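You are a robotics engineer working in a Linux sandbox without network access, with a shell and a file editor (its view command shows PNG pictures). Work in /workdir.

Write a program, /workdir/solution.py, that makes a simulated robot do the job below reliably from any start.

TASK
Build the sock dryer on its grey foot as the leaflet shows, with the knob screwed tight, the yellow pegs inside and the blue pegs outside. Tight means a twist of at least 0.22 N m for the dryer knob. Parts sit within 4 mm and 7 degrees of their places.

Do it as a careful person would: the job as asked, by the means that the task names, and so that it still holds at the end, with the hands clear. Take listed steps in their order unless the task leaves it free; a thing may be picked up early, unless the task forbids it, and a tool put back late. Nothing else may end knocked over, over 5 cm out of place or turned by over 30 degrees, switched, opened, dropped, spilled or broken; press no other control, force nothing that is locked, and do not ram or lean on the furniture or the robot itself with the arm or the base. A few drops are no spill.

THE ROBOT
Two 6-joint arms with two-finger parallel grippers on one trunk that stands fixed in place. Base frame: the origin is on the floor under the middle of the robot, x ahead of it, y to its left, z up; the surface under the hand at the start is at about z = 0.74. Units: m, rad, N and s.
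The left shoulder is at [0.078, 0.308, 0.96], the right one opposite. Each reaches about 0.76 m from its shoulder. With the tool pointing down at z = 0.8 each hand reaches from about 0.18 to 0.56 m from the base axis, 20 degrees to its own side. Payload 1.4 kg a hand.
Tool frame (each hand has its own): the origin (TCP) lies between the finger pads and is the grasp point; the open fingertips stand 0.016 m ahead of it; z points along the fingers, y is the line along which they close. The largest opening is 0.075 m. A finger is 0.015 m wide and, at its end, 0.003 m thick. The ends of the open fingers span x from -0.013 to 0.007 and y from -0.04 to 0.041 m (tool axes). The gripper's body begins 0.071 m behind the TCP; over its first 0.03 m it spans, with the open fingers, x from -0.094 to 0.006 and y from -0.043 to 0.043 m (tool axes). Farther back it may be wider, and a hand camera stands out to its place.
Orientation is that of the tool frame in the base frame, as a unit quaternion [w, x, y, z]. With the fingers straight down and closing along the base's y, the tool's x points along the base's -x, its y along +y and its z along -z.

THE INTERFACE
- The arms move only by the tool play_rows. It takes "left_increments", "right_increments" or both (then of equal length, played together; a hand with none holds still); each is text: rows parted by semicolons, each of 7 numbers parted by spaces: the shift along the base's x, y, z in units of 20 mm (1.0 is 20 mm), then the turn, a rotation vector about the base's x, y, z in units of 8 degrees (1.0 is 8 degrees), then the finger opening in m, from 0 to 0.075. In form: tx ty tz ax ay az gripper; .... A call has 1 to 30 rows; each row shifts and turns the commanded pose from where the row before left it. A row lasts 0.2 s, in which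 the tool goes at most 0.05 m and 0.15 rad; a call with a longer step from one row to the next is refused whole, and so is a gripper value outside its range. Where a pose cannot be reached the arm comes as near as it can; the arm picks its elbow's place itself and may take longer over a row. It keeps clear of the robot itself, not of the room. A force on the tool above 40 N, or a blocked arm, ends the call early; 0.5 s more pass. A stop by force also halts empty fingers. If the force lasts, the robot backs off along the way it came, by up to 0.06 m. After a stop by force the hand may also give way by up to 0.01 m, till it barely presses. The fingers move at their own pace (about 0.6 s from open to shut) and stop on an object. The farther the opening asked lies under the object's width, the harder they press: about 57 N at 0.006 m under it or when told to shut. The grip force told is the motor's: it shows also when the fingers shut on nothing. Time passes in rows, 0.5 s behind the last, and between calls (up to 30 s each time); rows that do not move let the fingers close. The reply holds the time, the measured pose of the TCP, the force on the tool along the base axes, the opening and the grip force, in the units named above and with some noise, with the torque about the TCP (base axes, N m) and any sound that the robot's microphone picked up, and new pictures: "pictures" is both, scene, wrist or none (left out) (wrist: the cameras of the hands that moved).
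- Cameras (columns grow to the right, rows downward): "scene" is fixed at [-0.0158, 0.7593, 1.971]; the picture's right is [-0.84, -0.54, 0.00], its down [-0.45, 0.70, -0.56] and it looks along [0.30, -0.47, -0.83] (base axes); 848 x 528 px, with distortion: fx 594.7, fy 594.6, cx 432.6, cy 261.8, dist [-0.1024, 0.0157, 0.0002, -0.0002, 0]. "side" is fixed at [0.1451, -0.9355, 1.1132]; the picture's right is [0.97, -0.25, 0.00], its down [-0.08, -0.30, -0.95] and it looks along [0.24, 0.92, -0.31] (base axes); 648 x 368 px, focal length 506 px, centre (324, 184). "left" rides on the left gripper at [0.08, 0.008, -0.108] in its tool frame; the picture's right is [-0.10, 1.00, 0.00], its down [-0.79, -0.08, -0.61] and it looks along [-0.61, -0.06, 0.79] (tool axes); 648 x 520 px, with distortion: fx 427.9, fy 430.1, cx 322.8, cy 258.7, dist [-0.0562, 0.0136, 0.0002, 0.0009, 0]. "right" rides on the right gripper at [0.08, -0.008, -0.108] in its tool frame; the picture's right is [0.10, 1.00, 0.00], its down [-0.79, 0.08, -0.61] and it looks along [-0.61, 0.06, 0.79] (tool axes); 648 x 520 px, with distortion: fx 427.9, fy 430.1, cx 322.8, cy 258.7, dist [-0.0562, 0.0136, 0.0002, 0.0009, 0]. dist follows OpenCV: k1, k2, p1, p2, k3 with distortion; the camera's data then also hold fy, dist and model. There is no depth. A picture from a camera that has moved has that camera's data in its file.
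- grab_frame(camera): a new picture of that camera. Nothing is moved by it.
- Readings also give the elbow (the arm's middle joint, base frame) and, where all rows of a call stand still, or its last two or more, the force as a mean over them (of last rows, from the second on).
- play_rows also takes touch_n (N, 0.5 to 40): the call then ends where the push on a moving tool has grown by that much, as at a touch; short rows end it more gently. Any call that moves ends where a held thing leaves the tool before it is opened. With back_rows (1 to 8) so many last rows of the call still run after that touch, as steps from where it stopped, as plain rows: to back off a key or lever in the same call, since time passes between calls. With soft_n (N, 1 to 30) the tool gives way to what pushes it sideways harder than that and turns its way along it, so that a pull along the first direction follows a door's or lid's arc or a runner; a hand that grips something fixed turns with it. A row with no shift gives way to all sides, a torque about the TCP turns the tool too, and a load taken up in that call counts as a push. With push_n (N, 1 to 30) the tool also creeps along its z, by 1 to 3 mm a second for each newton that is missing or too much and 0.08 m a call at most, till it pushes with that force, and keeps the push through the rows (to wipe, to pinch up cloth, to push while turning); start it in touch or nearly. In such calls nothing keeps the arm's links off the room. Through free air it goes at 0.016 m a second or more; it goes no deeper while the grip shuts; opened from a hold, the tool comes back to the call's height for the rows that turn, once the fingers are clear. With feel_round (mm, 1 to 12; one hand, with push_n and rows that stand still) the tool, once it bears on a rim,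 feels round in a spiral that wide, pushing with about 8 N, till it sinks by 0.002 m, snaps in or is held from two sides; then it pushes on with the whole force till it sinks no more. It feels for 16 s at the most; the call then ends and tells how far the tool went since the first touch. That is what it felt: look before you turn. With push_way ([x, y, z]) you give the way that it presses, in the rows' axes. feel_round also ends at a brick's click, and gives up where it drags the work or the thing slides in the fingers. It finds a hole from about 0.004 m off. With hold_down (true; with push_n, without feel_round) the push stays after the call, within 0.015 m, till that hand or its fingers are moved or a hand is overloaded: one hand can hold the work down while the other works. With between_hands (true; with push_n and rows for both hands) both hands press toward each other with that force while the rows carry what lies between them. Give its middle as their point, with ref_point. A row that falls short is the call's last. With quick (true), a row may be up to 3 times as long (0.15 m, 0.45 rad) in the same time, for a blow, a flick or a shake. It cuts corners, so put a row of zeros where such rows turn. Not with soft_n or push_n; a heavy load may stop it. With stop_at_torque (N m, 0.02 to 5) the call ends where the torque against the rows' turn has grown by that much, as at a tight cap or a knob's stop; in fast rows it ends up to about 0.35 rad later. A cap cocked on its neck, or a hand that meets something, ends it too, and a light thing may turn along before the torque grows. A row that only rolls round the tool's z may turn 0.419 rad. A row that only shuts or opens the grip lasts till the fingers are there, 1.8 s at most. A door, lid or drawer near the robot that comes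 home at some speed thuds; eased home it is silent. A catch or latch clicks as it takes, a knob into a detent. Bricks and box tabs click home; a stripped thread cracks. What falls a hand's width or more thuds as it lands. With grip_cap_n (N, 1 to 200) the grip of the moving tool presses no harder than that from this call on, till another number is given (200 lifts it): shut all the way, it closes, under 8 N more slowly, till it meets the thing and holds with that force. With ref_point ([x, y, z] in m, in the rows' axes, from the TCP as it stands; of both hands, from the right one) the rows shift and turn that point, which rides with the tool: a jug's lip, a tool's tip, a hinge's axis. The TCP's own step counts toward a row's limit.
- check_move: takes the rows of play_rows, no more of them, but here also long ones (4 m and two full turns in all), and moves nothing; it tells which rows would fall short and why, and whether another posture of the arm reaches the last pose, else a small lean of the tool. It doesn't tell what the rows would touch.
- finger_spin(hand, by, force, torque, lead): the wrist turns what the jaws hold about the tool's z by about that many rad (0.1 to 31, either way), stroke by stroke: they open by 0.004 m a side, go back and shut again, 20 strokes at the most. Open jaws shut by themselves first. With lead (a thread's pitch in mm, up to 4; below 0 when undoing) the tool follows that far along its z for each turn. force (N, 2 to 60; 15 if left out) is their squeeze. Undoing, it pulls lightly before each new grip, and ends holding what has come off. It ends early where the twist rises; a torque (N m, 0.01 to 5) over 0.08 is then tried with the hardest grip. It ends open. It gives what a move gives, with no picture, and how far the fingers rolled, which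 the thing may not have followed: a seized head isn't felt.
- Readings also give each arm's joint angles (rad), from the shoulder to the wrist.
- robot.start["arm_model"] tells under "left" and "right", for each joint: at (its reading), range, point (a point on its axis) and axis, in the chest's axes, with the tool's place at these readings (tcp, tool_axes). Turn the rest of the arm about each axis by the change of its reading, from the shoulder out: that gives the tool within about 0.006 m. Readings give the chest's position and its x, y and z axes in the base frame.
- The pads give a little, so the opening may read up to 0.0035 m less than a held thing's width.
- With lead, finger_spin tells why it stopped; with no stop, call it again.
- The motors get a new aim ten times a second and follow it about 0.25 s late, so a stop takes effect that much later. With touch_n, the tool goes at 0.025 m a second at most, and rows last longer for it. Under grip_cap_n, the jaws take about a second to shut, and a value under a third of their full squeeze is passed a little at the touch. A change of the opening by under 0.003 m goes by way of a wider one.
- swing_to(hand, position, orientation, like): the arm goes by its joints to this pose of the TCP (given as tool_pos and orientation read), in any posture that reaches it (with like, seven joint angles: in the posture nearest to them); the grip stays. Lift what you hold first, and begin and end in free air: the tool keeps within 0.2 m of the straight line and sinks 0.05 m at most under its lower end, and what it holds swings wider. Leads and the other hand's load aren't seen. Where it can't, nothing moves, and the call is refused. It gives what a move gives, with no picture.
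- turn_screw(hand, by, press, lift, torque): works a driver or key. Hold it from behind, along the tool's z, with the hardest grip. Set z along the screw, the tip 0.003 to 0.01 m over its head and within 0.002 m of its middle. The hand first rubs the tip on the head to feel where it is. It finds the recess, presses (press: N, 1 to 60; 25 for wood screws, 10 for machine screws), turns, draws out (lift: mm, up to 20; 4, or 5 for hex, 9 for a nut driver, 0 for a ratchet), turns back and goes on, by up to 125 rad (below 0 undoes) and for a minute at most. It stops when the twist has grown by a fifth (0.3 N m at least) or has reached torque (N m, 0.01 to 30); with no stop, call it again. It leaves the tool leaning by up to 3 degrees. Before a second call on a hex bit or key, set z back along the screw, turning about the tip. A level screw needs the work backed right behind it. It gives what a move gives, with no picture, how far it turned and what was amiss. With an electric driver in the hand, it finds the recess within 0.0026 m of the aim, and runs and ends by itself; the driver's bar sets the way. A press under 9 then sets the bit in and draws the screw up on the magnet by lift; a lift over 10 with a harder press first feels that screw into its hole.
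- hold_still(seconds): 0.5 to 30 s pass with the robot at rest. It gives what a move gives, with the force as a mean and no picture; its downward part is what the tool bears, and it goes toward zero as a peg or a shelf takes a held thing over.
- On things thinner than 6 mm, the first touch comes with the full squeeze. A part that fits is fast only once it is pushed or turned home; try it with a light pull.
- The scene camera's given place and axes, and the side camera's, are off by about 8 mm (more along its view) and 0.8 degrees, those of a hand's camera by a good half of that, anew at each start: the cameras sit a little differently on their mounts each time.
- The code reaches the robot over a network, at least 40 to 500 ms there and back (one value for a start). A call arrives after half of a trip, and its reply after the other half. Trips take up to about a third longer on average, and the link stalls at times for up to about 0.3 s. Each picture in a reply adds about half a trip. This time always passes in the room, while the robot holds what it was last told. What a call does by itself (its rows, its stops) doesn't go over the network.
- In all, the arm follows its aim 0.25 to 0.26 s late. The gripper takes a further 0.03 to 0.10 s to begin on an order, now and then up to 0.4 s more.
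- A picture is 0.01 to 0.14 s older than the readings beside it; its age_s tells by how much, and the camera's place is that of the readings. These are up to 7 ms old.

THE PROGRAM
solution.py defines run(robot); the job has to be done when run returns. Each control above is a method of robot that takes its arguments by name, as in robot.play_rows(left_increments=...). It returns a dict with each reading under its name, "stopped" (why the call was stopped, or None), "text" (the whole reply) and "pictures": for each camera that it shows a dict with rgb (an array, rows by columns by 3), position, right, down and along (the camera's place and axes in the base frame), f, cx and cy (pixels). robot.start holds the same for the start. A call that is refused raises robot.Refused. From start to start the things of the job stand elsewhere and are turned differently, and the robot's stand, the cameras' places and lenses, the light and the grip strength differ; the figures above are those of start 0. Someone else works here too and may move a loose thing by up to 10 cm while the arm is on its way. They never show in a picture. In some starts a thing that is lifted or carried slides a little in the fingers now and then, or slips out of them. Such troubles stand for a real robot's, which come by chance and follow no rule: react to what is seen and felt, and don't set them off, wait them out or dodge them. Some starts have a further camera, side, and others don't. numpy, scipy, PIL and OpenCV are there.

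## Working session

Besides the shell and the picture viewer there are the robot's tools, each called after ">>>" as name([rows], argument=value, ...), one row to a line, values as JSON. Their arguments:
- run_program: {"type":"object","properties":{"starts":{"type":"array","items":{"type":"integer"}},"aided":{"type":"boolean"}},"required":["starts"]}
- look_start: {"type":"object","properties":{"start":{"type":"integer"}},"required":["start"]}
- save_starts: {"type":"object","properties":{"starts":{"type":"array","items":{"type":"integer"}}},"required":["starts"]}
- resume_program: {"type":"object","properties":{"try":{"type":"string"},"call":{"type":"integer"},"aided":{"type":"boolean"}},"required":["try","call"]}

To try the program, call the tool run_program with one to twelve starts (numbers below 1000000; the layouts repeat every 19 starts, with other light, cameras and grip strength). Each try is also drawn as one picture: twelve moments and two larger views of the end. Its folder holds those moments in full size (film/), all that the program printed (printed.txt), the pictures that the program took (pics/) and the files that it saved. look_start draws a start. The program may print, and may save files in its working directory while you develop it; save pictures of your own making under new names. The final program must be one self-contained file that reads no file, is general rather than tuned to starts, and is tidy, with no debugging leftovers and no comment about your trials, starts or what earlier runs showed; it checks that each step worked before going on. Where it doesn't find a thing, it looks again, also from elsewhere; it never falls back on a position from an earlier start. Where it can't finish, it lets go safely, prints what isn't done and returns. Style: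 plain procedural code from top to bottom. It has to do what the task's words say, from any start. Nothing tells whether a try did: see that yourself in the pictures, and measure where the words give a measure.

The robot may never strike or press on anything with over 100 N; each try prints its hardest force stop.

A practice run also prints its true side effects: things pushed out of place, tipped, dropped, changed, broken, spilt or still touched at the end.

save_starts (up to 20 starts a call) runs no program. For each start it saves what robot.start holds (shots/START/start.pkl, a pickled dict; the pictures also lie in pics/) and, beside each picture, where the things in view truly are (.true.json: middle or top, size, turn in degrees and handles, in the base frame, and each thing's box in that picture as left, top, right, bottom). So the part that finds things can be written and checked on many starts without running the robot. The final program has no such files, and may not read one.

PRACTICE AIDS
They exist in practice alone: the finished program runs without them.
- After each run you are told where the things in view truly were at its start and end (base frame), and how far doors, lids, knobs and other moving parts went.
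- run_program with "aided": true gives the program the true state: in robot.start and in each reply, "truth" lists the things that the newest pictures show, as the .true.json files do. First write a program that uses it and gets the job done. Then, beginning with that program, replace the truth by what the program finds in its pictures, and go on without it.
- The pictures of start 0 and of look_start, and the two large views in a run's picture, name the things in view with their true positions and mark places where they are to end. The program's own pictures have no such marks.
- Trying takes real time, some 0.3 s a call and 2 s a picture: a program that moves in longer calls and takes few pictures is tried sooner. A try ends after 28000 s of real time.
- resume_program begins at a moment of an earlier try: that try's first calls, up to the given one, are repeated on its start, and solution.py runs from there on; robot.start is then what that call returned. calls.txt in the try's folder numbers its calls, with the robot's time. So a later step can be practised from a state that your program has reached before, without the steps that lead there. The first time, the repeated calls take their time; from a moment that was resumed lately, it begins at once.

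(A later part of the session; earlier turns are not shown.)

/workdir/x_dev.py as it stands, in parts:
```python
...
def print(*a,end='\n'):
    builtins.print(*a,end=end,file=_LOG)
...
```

```bash
cd /workdir && cat src/60_plan.py; cat src/40_room.py
```

```text
# ---------------------------------------------------------------- choosing grips

STANDOFF = 0.045
FINGER_GAP = 0.006
HOVER = 0.016
STROKE = 110 * DEG
AWKWARD = 5.0   # the cost of a grip across the corners; it only serves to move a thing to a better spot


def grips_about(centre, closing, width, depths, cost=0.0, placing=True, step=10):
    """Grips from all round one closing line, as rows: tool pose in the part's frame, width, cost, fit for placing."""
    y = np.array(closing, float)
    down = unit(y * y[2] - UP) if abs(y[2]) < 0.99 else np.array([0, 1.0, 0])
    rows = []
    for angle in np.arange(0, 360, step) * DEG:
        z = np.cos(angle) * down + np.sin(angle) * np.cross(down, y)
        rows += [(frame(np.cross(y, z), y, z, (centre - depth * z) * MM), width * MM, cost + 0.04 * depth, placing) for depth in depths]
    return rows


def list_grips(kind):
    X, Y = np.eye(3)[:2]
    all_round = turns(24)[:, :3, 0]
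    if kind == 'foot':
        return [g for y in all_round for g in grips_about(UP * 35, y, 34, [7])]
    if kind == 'dish':
        return [g for y in all_round for g in grips_about(UP * 16, y, 46.3, [7])]
    if kind == 'knob':
        return [g for y in all_round for g in grips_about(UP * 9, y, 40, [11.5, 13])]
    if kind == 'hub':
        return ([g for y in all_round for g in grips_about(UP * 12, y, 56, [7, 12])] +
                [g for x in all_round[3::6] for s in (1, -1) for g in grips_about(UP * 11 + 20 * x, s * UP, 22, [9], 1, False, 15)])
    if kind == 'post':
        return [g for y in (X, Y, -X, -Y) for z, cost in ((166, 0), (150, 0.3), (105, 0.5), (50, 0.8))
                for g in grips_about(UP * z, y, 16, [4, 11], cost, step=6)]
    if kind == 'arm':
        return ([g for x in (14, 24, 34, 47, 64, 85) for s in (1, -1)
                 for g in grips_about(X * x + UP * 5, s * Y, 18, [6, 10, 13], 0.012 * abs(x - 26))] +
                [g for x, cost in ((14, 0.1), (25, 0), (64, 0), (96, 0.4)) for s in (1, -1)
                 for g in grips_about(X * x + UP * 5, s * UP, 10, [9.5, 13], cost, False)] +
                [g for x in (14, 26, 64, 97) for s in (1, -1) for roll in (-77, -66, -35, -20, 20, 35, 66, 77)
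                 for g in grips_about(X * x + UP * 5, s * turn(0, roll * DEG)[:3, 1], 19.5 if abs(roll) < 45 else 14,
                                      [8, 11] if abs(roll) < 45 else [12, 16], AWKWARD, False, 15)])
    return ([g for z in (7, 8.5, 10) for s in (1, -1) for g in grips_about(UP * z, s * X, 22, [10, 13], 0.15 * (z - 7), step=5)] +
            [g for z in (7, 8.5) for s in (1, -1) for g in grips_about(UP * z, s * Y, 14, [10, 13], 0.15 * (z - 7))] +
            [g for y, width in ((X, 15.5), (-X, 15.5), (Y, 9), (-Y, 9)) for z in (-8, -30)
             for g in grips_about(UP * z, y, width - (z < -20) * abs(y[0]) * 2.5, [8, 13], 0.6, False, 15)])


# For each kind: how deep it goes into its place, the point that goes in first, and the tool's best lean for that.
FITS = dict(foot=(0, (0, 0, 0), 0), dish=(0.0335, (0, 0, 0), 5), post=(0.036, (0, 0, 0), 12), hub=(0.041, (0, 0, 0), 15),
            arm=(0.02, (0, 0, -0.02), 15), knob=(0.009, (0, 0, 0), 20),
            yellow=(0.052, (0, 0, -0.052), 25), blue=(0.052, (0, 0, -0.052), 25))


def grips(kind):
    """The grips that leave the fingers clear of the part itself."""
    model = MODELS[kind]
    if 'grips' not in model:
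        poses, widths, costs, placing = (np.array(column) for column in zip(*list_grips(kind)))
        clear = np.min([gap_to(gripper_balls(poses @ shift(-UP * back), widths + 2 * FINGER_GAP), model, EYE)
                        for back in (0, 0.02, STANDOFF)], 0) > 0.0018
        lean = np.arctan2(-poses[:, 2, 0], -poses[:, 2, 2]) / DEG
        placing &= (lean > -25) & (lean < 66)
        extra = np.where(placing, 0.5 * ((lean - FITS[kind][2]) / 25) ** 2, np.inf)
        model['grips'] = dict(pose=poses[clear], width=widths[clear], cost=costs[clear], placing=extra[clear],
                              firm=np.where(costs < AWKWARD, costs, np.inf)[clear])
    return model['grips']


def reach_cost(hand, poses):
    """poses: for each choice, the key poses of the tool. Gives the cost of reaching them, and the joint angles."""
    q = joints_for(hand, poses, 2)
    room = slack(q).min(-1)
    return np.where(room > 0.05, 4 * np.maximum(0.3 - room, 0), np.inf), q


def stance_costs(hand, poses, openings, costs, ignore, count=300, least=0.0018, room=ROOM):
    """Adds the costs of reach and of tight room to the cheapest choices; all others become infinite."""
    total = np.full(len(poses), np.inf)
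    some = np.nonzero(np.isfinite(costs))[0]
    reach, q = reach_cost(hand, poses[some])
    order = np.argsort(costs[some] + reach)[:np.isfinite(reach).sum()]
    for first in range(0, len(order), count):
        k = order[first:first + count]
        gap = clearance(arm_balls(hand, q[k], poses[some[k]], openings[some[k], None]), ignore, room).min(1)
        total[some[k]] = np.where(gap > least, costs[some[k]] + reach[k] + 60 * np.maximum(0.006 - gap, 0), np.inf)
        if np.isfinite(total).sum() > count / 3:
            break
    return total


def lift_for(name):
    """How far a thing has to go straight up before it is free."""
    on = PARTS[name]['on']
    return 0.004 if name == 'foot' else 0.04 if on is None else 0.055 if name in ('post', 'hub') else 0.066


def taking_costs(hand, name, T, costs, count=300, room=ROOM):
    """The cost of each grip for taking a thing up from the pose T, or setting it down there."""
    table = grips(PARTS[name]['kind'])
    at = T @ table['pose']
    keys = np.stack([at, at @ shift(-UP * 0.02), at @ shift(-UP * STANDOFF), shift(UP * lift_for(name)) @ at], 1)
    costs = np.where(at[:, 2, 2] < -0.2, costs + 0.5 * (1 + at[:, 2, 2]), np.inf)
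    return stance_costs(hand, keys, table['width'] + 2 * FINGER_GAP, costs, [name], count, room=room)


def placing_costs(hand, name, poses, widths, costs, goals, count=300, least=0.0018):
    """The cost of each grip (rows) for fitting the thing at each goal (columns)."""
    at = (np.array(goals)[None] @ poses[:, None]).reshape(-1, 4, 4)
    over = shift(UP * (FITS[PARTS[name]['kind']][0] + HOVER)) @ at
    keys = [at, at @ shift(-UP * 0.035), over]
    if PARTS[name]['kind'] == 'knob':
        keys += [goals[0] @ turn(2, -angle) @ inv(goals[0]) @ at for angle in (STROKE / 2, STROKE)]
    keys = np.stack(keys, 1)
    total = stance_costs(hand, keys, np.repeat(widths + 0.008, len(goals)), np.repeat(costs, len(goals)), [name], count, least)
    return total.reshape(len(poses), len(goals))


def plan_direct(name, goals, T=None):
    """The best way to take a thing and fit it with one grip: cost, hand, the grip's number, the goal's number."""
    table, T = grips(PARTS[name]['kind']), PARTS[name]['T'] if T is None else T
    best = (np.inf, None, None, None)
    for hand in SIDE:
        costs = taking_costs(hand, name, T, table['cost'] + table['placing'] + PARTS[name]['failed'], 600)
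        some = np.argsort(costs)[:min(np.isfinite(costs).sum(), 4000 // len(goals))]
        if len(some):
            total = placing_costs(hand, name, table['pose'][some], table['width'][some], costs[some], goals)
            k, goal = np.unravel_index(total.argmin(), total.shape)
            best = min(best, (total.min(), hand, some[k], goal), key=lambda b: b[0])
    return best


def spread_choice(costs, poses, count):
    """Cheap grips that differ from each other."""
    chosen, apart = [], np.full(len(poses), 1.5)
    for _ in range(min(count, np.isfinite(costs).sum())):
        chosen.append(np.where(apart > 0, costs - 1.2 * apart, np.inf).argmin())
        apart = np.minimum(apart, (np.abs(poses - poses[chosen[-1]])[:, :3] @ [0.5, 0.5, 0.5, 20]).max(1))
    return np.array(chosen, int)


def plan_meeting(name, giver, held, held_width, takes, take_costs, tries=3):
    """Where the other hand can take a thing over: cost, the taker's grip number, the thing's pose."""
    table, taker, random = grips(PARTS[name]['kind']), OTHER[giver], STATE['random']
    backs = shift(-UP * np.array([[0], [0.02], [STANDOFF]]))
    giving = gripper_balls(held @ backs, held_width + 2 * FINGER_GAP)
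    taking = gripper_balls(table['pose'][takes, None] @ backs, table['width'][takes, None] + 2 * FINGER_GAP)
    gaps = np.minimum(gap_between(taking, (giving[0][0], giving[1])).min(1), gap_between((taking[0][:, :1], taking[1]), giving).min(1))
    costs = np.where(gaps > 0.012, take_costs + 25 * np.maximum(0.03 - gaps, 0), np.inf)
    count = 600 * tries
    best = (np.inf, None, None)
    for k in np.argsort(costs)[:min(np.isfinite(costs).sum(), tries)]:
        R = turn(2, random.uniform(-np.pi, np.pi, count)) @ turn(1, np.pi - random.uniform(0, 1.5, count))
        T = R @ turn(2, random.uniform(-np.pi, np.pi, count)) @ inv(held)
        T = T[(T @ table['pose'][takes[k]])[:, 2, 2] < 0.1]
        T = shift(random.uniform([0.26, -0.22, 0.83], [0.5, 0.25, 1.05], (len(T), 3))) @ T
        keys = {giver: (T @ held)[:, None] @ backs[::2], taker: (T @ table['pose'][takes[k]])[:, None] @ backs[::2]}
        reach = {hand: reach_cost(hand, keys[hand]) for hand in SIDE}
        total = costs[k] + reach[giver][0] + reach[taker][0] + 2 * (T[:, 2, 3] - 0.83)
        some = np.argsort(total)[:min(np.isfinite(total).sum(), 60)]
        if len(some):
            balls = {hand: arm_balls(hand, reach[hand][1][some], keys[hand][some], 0.04) for hand in SIDE}
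            wrists = [(centres[:, 0, ABOVE_GRIPPER], radii[ABOVE_GRIPPER]) for centres, radii in balls.values()]
            gap = np.min([clearance(b, [name]).min(1) for b in balls.values()] +
                         [clearance(load_balls(name, T[some]), [name]), gap_between(*wrists) + 0.01], 0)
            total = np.where(gap > 0.025, total[some], np.inf)
            best = min(best, (total.min(), takes[k], T[some[total.argmin()]]), key=lambda b: b[0])
    return best


def takers(hand, name, goals):
    """Grips with which a hand could fit the thing, and their costs."""
    table = grips(PARTS[name]['kind'])
    some = np.nonzero(np.isfinite(table['placing']))[0]
    costs = placing_costs(hand, name, table['pose'][some], table['width'][some], (table['cost'] + table['placing'])[some],
                          goals[::1 + len(goals) // 9], 1800).min(1)
    chosen = spread_choice(costs, table['pose'][some], 40)
    return some[chosen], costs[chosen]


def plan_hand_over(name, goals):
    """The best way to take a thing with one hand and fit it with the other: cost, the first hand, its grip's number."""
    table = grips(PARTS[name]['kind'])
    best = (np.inf, None, None)
    for giver in SIDE:
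        costs = taking_costs(giver, name, PARTS[name]['T'], table['firm'] + PARTS[name]['failed'], 1500)
        gives = spread_choice(costs, table['pose'], 14)
        takes, take_costs = takers(OTHER[giver], name, goals) if len(gives) else ([], [])
        for k in gives if len(takes) else []:
            if costs[k] + take_costs.min() < best[0]:
                meeting = plan_meeting(name, giver, table['pose'][k], table['width'][k], takes, take_costs)
                best = min(best, (costs[k] + meeting[0], giver, k), key=lambda b: b[0])
    return best


# ---------------------------------------------------------------- where the parts belong

SOCKET_FLOOR = 0.016


def places_for(kind):
    """The free places for a part of this kind, as (thing it goes on, its pose in that thing's frame)."""
    if kind == 'dish':
        return [('foot', shift(UP * 0.0185) @ T) for T in turns(24)]
    if kind == 'post':
        return [('foot', shift(UP * SOCKET_FLOOR) @ T) for T in turns(4)]
    if kind == 'hub':
        return [('post', shift(UP * 0.177) @ T) for T in turns(4)]
    if kind == 'knob':
        return [('hub', shift(UP * 0.032) @ T) for T in turns(24)]
    if kind == 'arm':
        places = [('hub', T @ shift([0.0181, 0, 0.022])) for T in turns(4)]
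    else:
        places = [(arm, shift([SLOTS[kind == 'blue'], 0, 0.01]) @ T) for arm in fitted('arm') for T in turns(2)]
    filled = [PARTS[name]['T'][:3, 3] for name in fitted(kind)]
    return [(on, seat) for on, seat in places if all(norm((PARTS[on]['T'] @ seat)[:3, 3] - p) > 0.015 for p in filled)]


def goals_for(kind):
    return [PARTS[on]['T'] @ seat for on, seat in places_for(kind)]


# ---------------------------------------------------------------- keeping clear of things
# The hand and what it holds are balls (x, y, z, radius); all else is blocks.

FINGER_ROWS = [(14.5, -5.5, 5, 1.5), (9, -10.5, 4.3, 2), (2, -15, 3.7, 2.6), (-6, -22, 3, 3.3), (-15, -29, 2, 4.5),
               (-26, -38, 0, 6.8), (-39, -52, -3, 9.5), (-54, -74, -6, 12.5)]
FINGER_BALLS = [(x, s * r, z, r) for s in (1, -1) for z, a, b, r in FINGER_ROWS for x in np.linspace(a, b, 4)]
BODY_BALLS = [(x, y, -75, 15) for x in (-74, -54, -34, -14) for y in (-36, -12, 12, 36)]
BODY_BALLS += [(-44, 0, -112, 48), (-44, 0, -165, 46), (82, 0, -118, 24), (48, 0, -118, 18), (17, 0, -113, 20)]
HAND_BALLS = np.array(FINGER_BALLS + BODY_BALLS) * MM
FINGER_SIDES = np.r_[np.sign(HAND_BALLS[:len(FINGER_BALLS), 1]), np.zeros(len(BODY_BALLS))]
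FOREARM_BALLS = np.outer(np.linspace(0, 1, 6), [-0.06, 0, 0.245])
MOTOR_BALLS = np.array([(-0.072, 0, 0.078), (-0.068, 0, 0.04), (-0.035, 0, 0.035)])
ABOVE_GRIPPER = slice(len(HAND_BALLS) - 5, None)
# the table, the wall, the robot's plate, column and shoulders, and the neighbours' things to the left and right
ROOM = np.array([(500, 0, 600, 1500, 500, 740), (1040, 0, 200, 1500, 500, 1800), TRUNK, (0, 0, 60, 0, 800, 1800),
                 (60, 300, 55, 0, 800, 1000), (60, -300, 55, 0, 800, 1000), (500, 950, 600, 300, 500, 800),
                 (500, -910, 600, 300, 500, 840)]) * MM
HOME = {hand: pointing([0.24, 0.46 * s, 0.97], 35 * DEG * s, 0) for hand, s in SIDE.items()}


def stuffing(model):
    """Balls that fill a model."""
    if 'balls' not in model:
        balls = []
        for x, y, hx, hy, z0, z1 in model['blocks']:
            half = np.array([hx, hy if hy > 0 else hx, (z1 - z0) / 2])
            r = min(half.min(), 0.008)
            pitch = max(1.5 * r, 0.17 * min(half[:2]))
            grid = np.stack(np.meshgrid(*[np.linspace(r - h, h - r, int(np.ceil(2 * (h - r) / pitch - 0.2)) + 1)
                                          for h in half]), -1).reshape(-1, 3)
            if hy <= 0:
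                out = norm(grid[:, :2])
                grid = (grid * np.c_[np.tile(np.minimum(1, (hx - r) / (out + 1e-9))[:, None], 2), np.ones(len(out))])[out >= -hy]
            balls.append(np.c_[grid + [x, y, (z0 + z1) / 2], np.full(len(grid), r)])
        model['balls'] = np.vstack(balls)
    return model['balls']


def gripper_balls(T, opening):
    """Centres and radii of the gripper's balls at the tool poses T."""
    spread = np.multiply.outer(np.asarray(opening) / 2, FINGER_SIDES)[..., None] * [0, 1, 0]
    return carry(T, HAND_BALLS[:, :3] + spread), HAND_BALLS[:, 3]


def load_balls(name, T):
    balls = stuffing(PARTS[name]['model'])
    return carry(T, balls[:, :3]), balls[:, 3]


def together(*sets):
    return np.concatenate([s[0] for s in sets], -2), np.concatenate([s[1] for s in sets])


def arm_balls(hand, q, T, opening):
    _, fore, wrist, _ = links(hand, q)
    return together(gripper_balls(T, opening), (carry(fore, FOREARM_BALLS), np.full(len(FOREARM_BALLS), 0.05)),
                    (carry(wrist, MOTOR_BALLS), np.full(len(MOTOR_BALLS), 0.037)))


def present_balls(hand, q):
    """The arm at the joint angles q, with its present opening and load."""
    H, T = HANDS[hand], tool_at(hand, q)
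    balls = arm_balls(hand, q, T, H['width'])
    return together(balls, load_balls(H['holds'], T @ H['grasp'])) if H['holds'] else balls


def block_distance(blocks, points):
    best = np.full(points.shape[:-1], 9.0)
    for x, y, hx, hy, z0, z1 in blocks:
        dx, dy, c = points[..., 0] - x, points[..., 1] - y, np.abs(points[..., 2] - (z0 + z1) / 2) - (z1 - z0) / 2
        if hy > 0:
            a, b = np.abs(dx) - hx, np.abs(dy) - hy
        else:
            a = np.hypot(dx, dy) - hx
            b = -hy - hx - a if hy < 0 else a * 0 - 1
        outside = np.sqrt(np.maximum(a, 0) ** 2 + np.maximum(b, 0) ** 2 + np.maximum(c, 0) ** 2)
        best = np.minimum(best, outside + np.minimum(np.maximum(np.maximum(a, b), c), 0))
    return best


def gap_to(balls, model, T):
    """For each pose, the gap between the balls and a thing; gaps over 5 cm all count the same."""
    centres, radii = balls
    gaps = np.full(centres.shape[:-1], 0.05)
    near = ((centres - carry(T, model['middle'])) ** 2).sum(-1) < (model['size'] + 0.05 + radii) ** 2
    if near.any():
        gaps[near] = block_distance(model['blocks'], carry(inv(T), centres[near])) - np.broadcast_to(radii, near.shape)[near]
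    return np.minimum(gaps.min(-1), 0.05)


def gap_between(balls, others):
    """The same for two sets of balls."""
    (a, ra), (b, rb) = balls, others
    square = (a * a).sum(-1)[..., :, None] + (b * b).sum(-1)[..., None, :] - 2 * a @ np.swapaxes(b, -1, -2)
    return np.minimum((np.sqrt(np.maximum(square, 0)) - ra[:, None] - rb).min((-1, -2)), 0.05)


def clearance(balls, ignore=(), room=ROOM):
    gaps = [gap_to(balls, part['model'], part['T']) for name, part in PARTS.items()
            if name not in ignore and part['state'] != 'held']
    return np.min(gaps + [(block_distance(room, balls[0]) - balls[1]).min(-1, initial=0.05)], 0)


def gap_to_other_hand(hand, balls):
    """The robot wants more room between its own arms than the balls say."""
    return gap_between(balls, present_balls(OTHER[hand], HANDS[OTHER[hand]]['q'])) - 0.004


def travel_gap(hand, q):
    balls = present_balls(hand, q)
    return np.minimum(clearance(balls), gap_to_other_hand(hand, balls))


def route(hand, goal, margin):
    """Corners of a free joint path to the goal, from a road map whose edges are checked when needed."""
    ends = np.array([HANDS[hand]['q'], goal])
    end_gaps, end_places = travel_gap(hand, ends), tool_at(hand, ends)[:, :3, 3]

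    def free(q):
        away = norm(tool_at(hand, q)[:, None, :3, 3] - end_places)
        return travel_gap(hand, q) >= np.minimum(margin, (end_gaps - 0.0015 + 8 * margin * away).min(1))

    def open_way(a, b):
        return free(np.linspace(a, b, int(np.abs((b - a) * JOINT_REACH).sum() / 0.014) + 3)).all()

    if open_way(*ends):
        return list(ends)
    random = STATE['random']
    nodes = ends[0] + np.clip(random.uniform(-0.3, 1.3, (260, 1)), 0, 1) * (ends[1] - ends[0])
    nodes += random.normal(size=(260, 6)) * [0.3, 0.3, 0.3, 0.35, 0.2, 0.2] * random.uniform(0.1, 1.6, (260, 1))
    nodes = nodes[slack(nodes) > 0.04]
    nodes = np.vstack([ends, nodes[free(nodes)]])
    lengths = norm((nodes[:, None] - nodes) * JOINT_REACH) + 0.04
    passed = set()
    for _ in range(250):
        total, before = dijkstra(lengths, indices=1, return_predecessors=True)
        if total[0] > 50:
            return None
        way = [0]
        while way[-1] != 1:
            way.append(before[way[-1]])
        for a, b in zip(way, way[1:]):
            if (a, b) not in passed and not open_way(nodes[a], nodes[b]):
                lengths[a, b] = lengths[b, a] = 99
                break
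            passed.add((a, b))
        else:
            return list(nodes[way])
    return None


def travel(hand, T, may_park=True):
    """Takes the tool to the pose T by a free way; an idle hand that is in the way is parked first."""
    goal, other = joints_for(hand, T), OTHER[hand]
    if slack(goal) < 0:
        raise Trouble('out of reach')
    may_park = may_park and not HANDS[other]['holds'] and not parked(other)
    corners = None
    if not may_park or gap_to_other_hand(hand, present_balls(hand, goal)) > 0.012:
        corners = route(hand, goal, 0.022)
    if corners is None and may_park:
        park(other)
    for margin in (0.022, 0.012, 0.005):
        corners = corners or route(hand, goal, margin)
    if corners is None:
        raise Trouble('no free way')
    legs = [paced(hand, leg, 0.026 if HANDS[hand]['holds'] else 0.036) for leg in zip(corners, corners[1:])]
    stopped = follow({hand: np.vstack([np.vstack([leg, leg[-1]]) for leg in legs])})
    if stopped:
        raise Trouble('stopped on the way: %s' % stopped)


def parked(hand):
    return norm(tool(hand)[:3, 3] - HOME[hand][:3, 3]) < 0.03


def park(hand):
    if not parked(hand):
        travel(hand, HOME[hand], may_park=False)


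JOINT_REACH = np.array([0.45, 0.45, 0.4, 0.3, 0.22, 0.12])
```

```bash
cd /workdir && grep -l "feel_round" -r runs --include=*.txt --include=*.py 2>/dev/null | head; grep -l "feel_round" *.py; ls runs; ls runs/015_start41 | head -30; grep -h "feel_round" -r runs/*/calls.txt | head
```

```text
002_start2
003_start2
004_start2
005_start2
006_start2
007_start2
008_start0
008_start1
008_start2
008_start3
009_start19
009_start23
009_start24
009_start26
009_start28
009_start30
009_start33
009_start36
010_start33
010_start36
011_start19
011_start23
012_start19
013_start19
013_start23
013_start24
014_start11
015_start38
015_start39
015_start40
015_start41
015_start42
015_start43
calls.txt
cp131.pkl
cp17.pkl
cp38.pkl
cp496.pkl
film
film.png
log.txt
o0000.jpg
o0002.jpg
o0003.jpg
o0005.jpg
o0006.jpg
o0008.jpg
o0009.jpg
o0011.jpg
o0012.jpg
o0014.jpg
o0015.jpg
o0017.jpg
o0020.jpg
o0038.jpg
o0041.jpg
o0046.jpg
o0048.jpg
o0049.jpg
o0050.jpg
o0051.jpg
o0053.jpg
o0055.jpg
```

```bash
cd /workdir && cat runs/015_start41/log.txt | cut -c1-150 | sed -n 1,140p
```

```text
== step the foot call 17 pics 13 cpu 31
== step dish 1 call 38 pics 15 cpu 34
take dish left 0.3
    align l 93 0 n0     align r 100 0 n0     align r 100 0 n0 trying again: cannot see the dryer
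    align l 91 100 n10     align r 75 78 n69 [ 0.2  2.  -0.7 -0.5  0.5  0. ]
    align l 90 87 n13     align r 95 80 n67 [ 1.   0.6  0.2 -0.1 -0.  -0.3]
  peck dish l 0 [ 0.1  0.3 36.3] [ 0.5  0.5 35.3]
    align l 90 99 n10     align r 95 79 n51 [-0.3  0.4  0.2 -0.   0.1 -0.1]
  peck dish l 1 [-0.2 -0.1 36.4] [-0.6 -1.  35.2]
    align l 89 100 n10     align r 89 78 n50 [-0.2  0.1 -0.  -0.   0.1 -0.1]
  peck dish l 2 [-0.3 -0.2 36.5] [-0.2 -0.8 35.3]
    align l 90 99 n9     align r 93 76 n51 [-0.1  0.1  0.2  0.   0.   0. ]
  peck dish l 3 [ 1. -0. 36.] [ 1.1  0.2 35.3]
    align l 89 83 n13     align r 91 78 n64 [-0.2  0.3 -0.1 -0.  -0.   0.1]
  peck dish l 4 [-1.  -0.7 36.4] [-1.1 -0.7 35.2]
    align l 91 51 n3     align r 93 77 n54 [ 0.   0.1  0.1  0.  -0.   0. ]
  peck dish l 5 [ 1.3 -1.4 36. ] [ 2.  -1.3 35.6]
    align l 90 100 n10     align r 91 81 n57 [-0.1  0.1 -0.1 -0.   0.   0. ]
  peck dish l 6 [-0.5  2.  37.9] [-0.3  1.7 35.5]
    align l 91 94 n8     align r 92 77 n52 [ 0.   0.1 -0.1  0.  -0.   0. ]
  peck dish l 7 [-1.6 -2.1 35.6] [-0.9 -2.3 23.8]
  push 0 [ 0.8 -1.3  2.7] [-0.2, -1.5, 3.5]
  push 3 [ 1.1 -1.1  2.4] [0.3, -3.4, 6.3]
    align l 87 92 n47 [ 0.3 -2.1  0.6  0.   0.1  0.1]
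  home [1.1 0.1 0.4]
    check dish 94 92 [ 0.6  0.2 -1.   0.6 -0.4 -0. ]
== step post 1 call 131 pics 42 cpu 56
take post left 0.2
    align l 78 0 n0     align r 94 96 n45 [ 0.9  6.3  3.3 -0.1  0.2  0.4]
    align l 79 0 n0     align r 91 74 n34 [ 0.3 -2.1 -1.8  0.3 -0.   0.2]
  peck post l 0 [-0.2 -1.4 39.6] [ 0.5 -1.1 33.8]
    align l 81 0 n0     align r 95 72 n33 [ 0.  -0.4 -0.8 -0.1 -0.1  0. ]
  peck post l 1 [ 0.1  0.9 38.5] [ 0.9 -3.1 36.2]
    align l 84 0 n0     align r 86 80 n33 [ 0.1  1.2  1.  -0.  -0.1 -0.3]
  peck post l 2 [-1.8  1.1 37.5] [ 0.3 -1.4 35.3]
    align l 90 0 n0     align r 94 83 n17     align r 91 79 n16   peck post l 3 [-0.1  0.1 38.6] [ 1.1 -1.3 34.9]
    align l 93 0 n0     align r 96 79 n19 [-0.5  1.6 -1.5  0.1  0.2 -0.1]
  peck post l 4 [-1.8 -0.9 39. ] [-1.4 -0.8 37.9]
    align l 94 0 n0     align r 63 88 n35 [ 0.2  0.  -0.1 -0.   0.  -0.1]
  peck post l 5 [ 0.3 -1.3 38.4] [ 1.8 -1.5 37.7]
    align l 93 0 n0     align r 61 80 n37 [-0.2 -0.2 -0.1 -0.   0.   0. ]
  peck post l 6 [-0.8  1.5 38.7] [ 0.5  1.  26.2]
  push 0 [ 0.9 -0.1  5.1] [1.6, -0.8, 6.8]
  push 3 [ 0.3 -0.4  4.8] [0.8, -0.4, 8.5]
  push 6 [0.6 0.2 4.8] [1.6, -0.6, 11.6]
  push 9 [0.2 0.6 4.4] [-0.2, 0.4, 12.5]
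  push 12 [0.3 1.2 3.8] [-1.4, 1.3, 14.4]
    align l 91 83 n24 [ 0.6 -0.9  0.3  0.3  0.2 -0.1]
  home [ 0.3 -1.8  3.7]
  push 0 [-0.3 -0.5  4.4] [-1.8, 2.1, 2.1]
  push 3 [-0.1 -0.4  4.1] [-1.4, 1.5, 5.7]
  push 6 [-0.3  0.6  3.7] [0.1, 0.1, 10.6]
  push 9 [-0.5  0.7  3.5] [-0.2, 0.5, 13.1]
  push 12 [-0.3  1.4  3.1] [-1.4, 1.7, 15.0]
    align l 91 70 n25 [ 0.1 -0.7  0.2  0.2 -0.   0. ]
  home [ 0.2 -1.5  3.6]
    align l 93 0 n0     align r 66 80 n38 [-0.7 -0.9  0.9 -0.2  0.2 -0.2]
  peck post l 7 [-1.1 -2.7 39.3] [-0.9 -1.6 37.5]
trying again: the post does not go in
    align l 92 0 n0     align r 64 97 n45 [ 0.9 -0.8 -1.2 -0.1 -0.   0.1]
    align l 94 0 n0     align r 95 74 n32 [-1.2  1.6 -3.5  0.2 -0.   0.4]
  peck post l 0 [-0.1  0.5 38.9] [-0.3  0.7 27.6]
  push 0 [-0.1  0.   8.1] [0.8, -3.2, 9.1]
  push 3 [-0.5 -0.1  8.1] [0.0, 0.5, 7.9]
  push 6 [-0.1  0.9  7.8] [-1.9, 0.0, 8.5]
  push 9 [-0.2  1.1  7.1] [-1.2, -1.2, 13.1]
  push 12 [-0.9  0.9  6.7] [0.5, 0.1, 15.9]
    align l 89 85 n17   home [-0.  -1.3  7.5]
  push 0 [0.1 0.4 7.9] [1.2, -1.0, 9.5]
  push 3 [-0.7  0.4  7.7] [-1.3, 0.2, 7.2]
  push 6 [-0.4  0.7  7.5] [-1.2, 0.2, 9.9]
  push 9 [-0.1  1.4  7.1] [0.3, 0.1, 13.6]
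  push 12 [-0.7  1.1  7. ] [-0.5, 0.5, 16.7]
    align l 89 84 n17   home [ 0.2 -0.7  7.7]
    align l 93 0 n0     align r 90 90 n38 [ 0.1 -0.5 -0.6 -0.   0.   0.1]
  peck post l 1 [ 1.4 -2.1 42.7] [ 1.6 -2.3 41.9]
    align l 94 0 n0     align r 86 79 n33 [-0.3 -0.  -0.3  0.1  0.1  0.2]
  peck post l 2 [ 1.6 -2.3 43.1] [ 1.9 -2.9 42.5]
    align l 93 0 n0     align r 89 80 n30 [-0.2 -0.1 -0.1  0.1  0.   0.1]
  peck post l 3 [ 2.5 -2.5 42.5] [ 2.5 -3.5 41.9]
    align l 91 0 n0     align r 70 68 n28 [-0.3 -0.5  0.2  0.   0.   0. ]
  peck post l 4 [ 1.7 -2.6 42.8] [ 2.  -3.6 42.2]
    align l 93 0 n0     align r 73 33 n12     align r 73 64 n24 [-0.1  0.4  1.6  0.1  0.  -0.1]
  peck post l 5 [ 2.9 -3.7 40.7] [ 3.3 -3.7 40. ]
    align l 94 0 n0     align r 67 69 n25 [-0.2 -0.1 -0.   0.   0.   0. ]
  peck post l 6 [ 2.3 -3.3 40.6] [ 2.5 -2.8 39.8]
    align l 92 0 n0     align r 75 69 n25 [-0.2 -0.1  0.1  0.  -0.  -0. ]
  peck post l 7 [ 1.3 -2.5 41.2] [ 1.2 -3.2 40.4]
trying again: the post does not go in
    align l 95 0 n0     align r 73 76 n29 [-0.8 -0.1 -0.3 -0.  -0.1  0.1]
    align l 93 0 n0     align r 86 82 n27 [ 0.6  2.1  1.3  0.  -0.1 -0.4]
  peck post l 0 [ 0.1 -3.8 39.6] [ 0.8 -4.1 38.7]
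    align l 94 0 n0     align r 64 73 n25 [ 0.6 -1.  -0.1  0.1  0.1  0.1]
  peck post l 1 [ 0.4 -1.8 39.8] [ 0.4 -2.2 38.9]
    align l 93 0 n0     align r 53 75 n25 [ 0.9 -0.5  0.1  0.   0.1  0.5]
  peck post l 2 [-0.5 -1.  39.6] [-0.5 -1.  38.6]
    align l 94 0 n0     align r 63 77 n26 [ 0.2 -0.4 -0.1  0.1  0.   0.1]
  peck post l 3 [-0.  -0.7 39.9] [-0.  -0.1 39.1]
    align l 95 0 n0     align r 67 80 n28 [ 0.  -0.   0.4  0.   0.   0.1]
  peck post l 4 [-0.4  0.2 39.5] [-1.5 -1.1 38.6]
    align l 95 0 n0     align r 64 78 n27 [ 0.4 -0.3 -0.1  0.1  0.   0. ]
  peck post l 5 [-0.2  0.1 39.4] [-0.2  0.1 38.6]
    align l 95 0 n0     align r 61 89 n30 [ 0.1 -0.3  0.   0.1  0.1  0.1]
  peck post l 6 [-0.3  1.1 39.2] [-0.3  0.7 38.7]
    align l 94 0 n0     align r 73 83 n30 [ 0.3 -0.4 -0.3  0.1  0.1 -0. ]
  peck post l 7 [-1.2  0.1 39.6] [-0.9 -0.2 39. ]
trying again: the post does not go in
    align l 94 75 n26 [ 0.2 -3.4  0.1  0.1  0.  -0.6]
    align l 94 81 n26 [-0.1 -0.6 -0.1  0.   0.  -0.3]
  peck post l 0 [-14.4  21.6  40.3] [-12.6   7.9  38.3]
    align l 90 91 n12     align r 90 93 n45 [-0.6  1.8  1.7 -0.   0.  -0. ]
  peck post l 1 [-11.4  14.6  38. ] [-9.7 -5.7 35.4]
    align l 83 0 n0     align r 55 79 n37 [ 0.1 -0.4 -0.9 -0.1  0.   0.1]
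  peck post l 2 [-8.6  8.  37.2] [ -6.7 -12.4  34.5]
    align l 81 0 n0     align r 75 72 n25 [-1.4 -2.4 -0.9 -0.2 -0.   1.2]
  peck post l 3 [-4.1  0.7 38.6] [ -1.9 -10.2  36.6]
    align l 81 0 n0   peck post l 4 [ 3.  -0.5 37.9] [ 2.7 -7.5 36.3]
    align l 89 0 n0   peck post l 5 [ 9.   3.2 37.6] [ 6.7  2.4 28.7]
  push 0 [  4.7 -30.1  21.8] [-1.5, 0.7, 9.8]
  push 3 [-8.6 18.5 -0.2] [0.5, -0.9, -1.1]
    align l 80 0 n0   home [-12.   28.6   0.7]
== step hub 1 call 496 pics 121 cpu 85
take hub left 1.3
    align l 95 24 n13     align r 88 6 n3     align r 90 6 n4 trying again: cannot see the dryer
    align l 94 23 n12     align r 90 11 n14     align r 93 10 n11 trying again: cannot see the dryer
    align l 93 25 n13     align r 92 12 n9     align r 95 10 n7 trying again: cannot see the dryer
    align l 92 28 n14     align r 96 18 n17     align r 96 19 n17 trying again: cannot see the dryer
take hub left 0.5
    align l 93 8 n7     align r 92 16 n10     align r 92 18 n12 trying again: cannot see the dryer
    align l 92 12 n9     align r 95 14 n10     align r 93 15 n11 trying again: cannot see the dryer
    align l 93 9 n7     align r 85 15 n18     align r 85 20 n19 trying again: cannot see the dryer
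    align l 93 11 n8     align r 96 9 n10     align r 95 8 n9 trying again: cannot see the dryer
take hub left 0.5
    align l 93 8 n6     align r 96 13 n12     align r 97 33 n30 trying again: cannot see the dryer
    align l 93 5 n4     align r 92 12 n12     align r 99 14 n17 trying again: cannot see the dryer
    align l 93 12 n10 trying again: cannot see the dryer
    align l 93 10 n8     align r 91 9 n6     align r 90 7 n5 trying again: cannot see the dryer
take hub left 0.5
    align l 96 9 n7     align r 96 0 n0     align r 96 0 n0 trying again: cannot see the dryer
Traceback (most recent call last):
```

```bash
cd /workdir && ls runs/013_start23/*.pkl runs/013_start19/*.pkl runs/013_start24/*.pkl; grep "== step" runs/013_start23/log.txt; tail -12 runs/013_start23/log.txt | cut -c1-160; tail -5 runs/013_start23/calls.txt | cut -c1-200; python - <<'E'
import pickle,glob
f=sorted(glob.glob('runs/013_start23/cp*.pkl'),key=lambda s:int(s.split('cp')[-1][:-4]))[-1]
k,n,S,H,A=pickle.load(open(f,'rb'));print(f,k,n,list(S),list(H['left']),{a:(p['state'],p['on']) for a,p in A.items()},list(A['hub']),list(A['yellow0']))
k,n,S,H,A=pickle.load(open('runs/015_start41/cp131.pkl','rb'));print(k,n,list(S),list(H['left']),list(A['dish']))
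E
```

```text
runs/013_start19/cp15.pkl
runs/013_start19/cp52.pkl
runs/013_start19/cp92.pkl
runs/013_start23/cp109.pkl
runs/013_start23/cp146.pkl
runs/013_start23/cp15.pkl
runs/013_start23/cp276.pkl
runs/013_start23/cp300.pkl
runs/013_start23/cp322.pkl
runs/013_start23/cp361.pkl
runs/013_start23/cp403.pkl
runs/013_start23/cp438.pkl
runs/013_start24/cp15.pkl
runs/013_start24/cp54.pkl
runs/013_start24/cp77.pkl
== step 0 room call 15 pics 12 cpu 25
== step 1 dish call 109 pics 24 cpu 35
== step 2 post call 146 pics 30 cpu 38
== step 3 hub call 276 pics 56 cpu 46
== step 4 arm call 300 pics 60 cpu 51
== step 5 arm call 322 pics 64 cpu 54
== step 6 arm call 361 pics 71 cpu 58
== step 7 arm call 403 pics 78 cpu 62
== step 8 knob call 438 pics 85 cpu 65
                     stop_at_torque=0.3)
  File "solution.py", line 490, in follow
    stopped = send({h: plan[0] for h, plan in plans.items()}, **options)
  File "solution.py", line 460, in send
    reply = STATE['robot'].play_rows(pictures='none', **rows, **options)
  File "solution.py", line 2172, in f
    if _CUR['n']>MAXCALLS: raise SystemExit('too many calls')
                           ^^^^^^^^^^^^^^^^^^^^^^^^^^^^^^^^^^
SystemExit: too many calls

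ended: SystemExit('too many calls')
step 8 calls 651 cpu 78
646 1139.4 s play_rows
647 1140.5 s play_rows
648 1141.8 s play_rows
649 1143.4 s play_rows
650 1143.6 s grab_frame
runs/013_start23/cp438.pkl 8 438 ['sightings', 'random', 'site'] ['sent', 'sag', 'turned_at', 'errors', 'mount', 'opening', 'holds', 'motors', 'q', 'width', 'table_colour', 'lens', 'prior', 'held_width', 'grasp'] {'dish': ('fitted', 'foot'), 'stand': ('fixed', None), 'yellow0': ('loose', 'stand'), 'yellow1': ('loose', 'stand'), 'blue2': ('loose', 'stand'), 'blue3': ('loose', 'stand'), 'blue4': ('loose', 'stand'), 'blue5': ('loose', 'stand'), 'yellow6': ('loose', 'stand'), 'yellow7': ('loose', 'stand'), 'block': ('fixed', None), 'post': ('fitted', 'foot'), 'leaflet': ('fixed', None), 'hub': ('fitted', 'post'), 'knob': ('loose', None), 'rack': ('fixed', None), 'arm0': ('fitted', 'hub'), 'arm1': ('fitted', 'hub'), 'arm2': ('fitted', 'hub'), 'arm3': ('fitted', 'hub'), 'foot': ('loose', None)} ['kind', 'model', 'T', 'on', 'state', 'mark', 'support', 'came_from'] ['kind', 'model', 'T', 'on', 'state', 'mark']
post 1 131 ['sightings', 'absent', 'random', 'site', 'room_made', 'doubt', 'last_sight'] ['sent', 'sag', 'turned_at', 'errors', 'mount', 'opening', 'holds', 'motors', 'q', 'width', 'table_colour', 'lens', 'prior', 'held_width', 'grasp'] ['kind', 'model', 'T', 'on', 'state', 'mark', 'failed', 'misses', 'homes', 'seat']
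```

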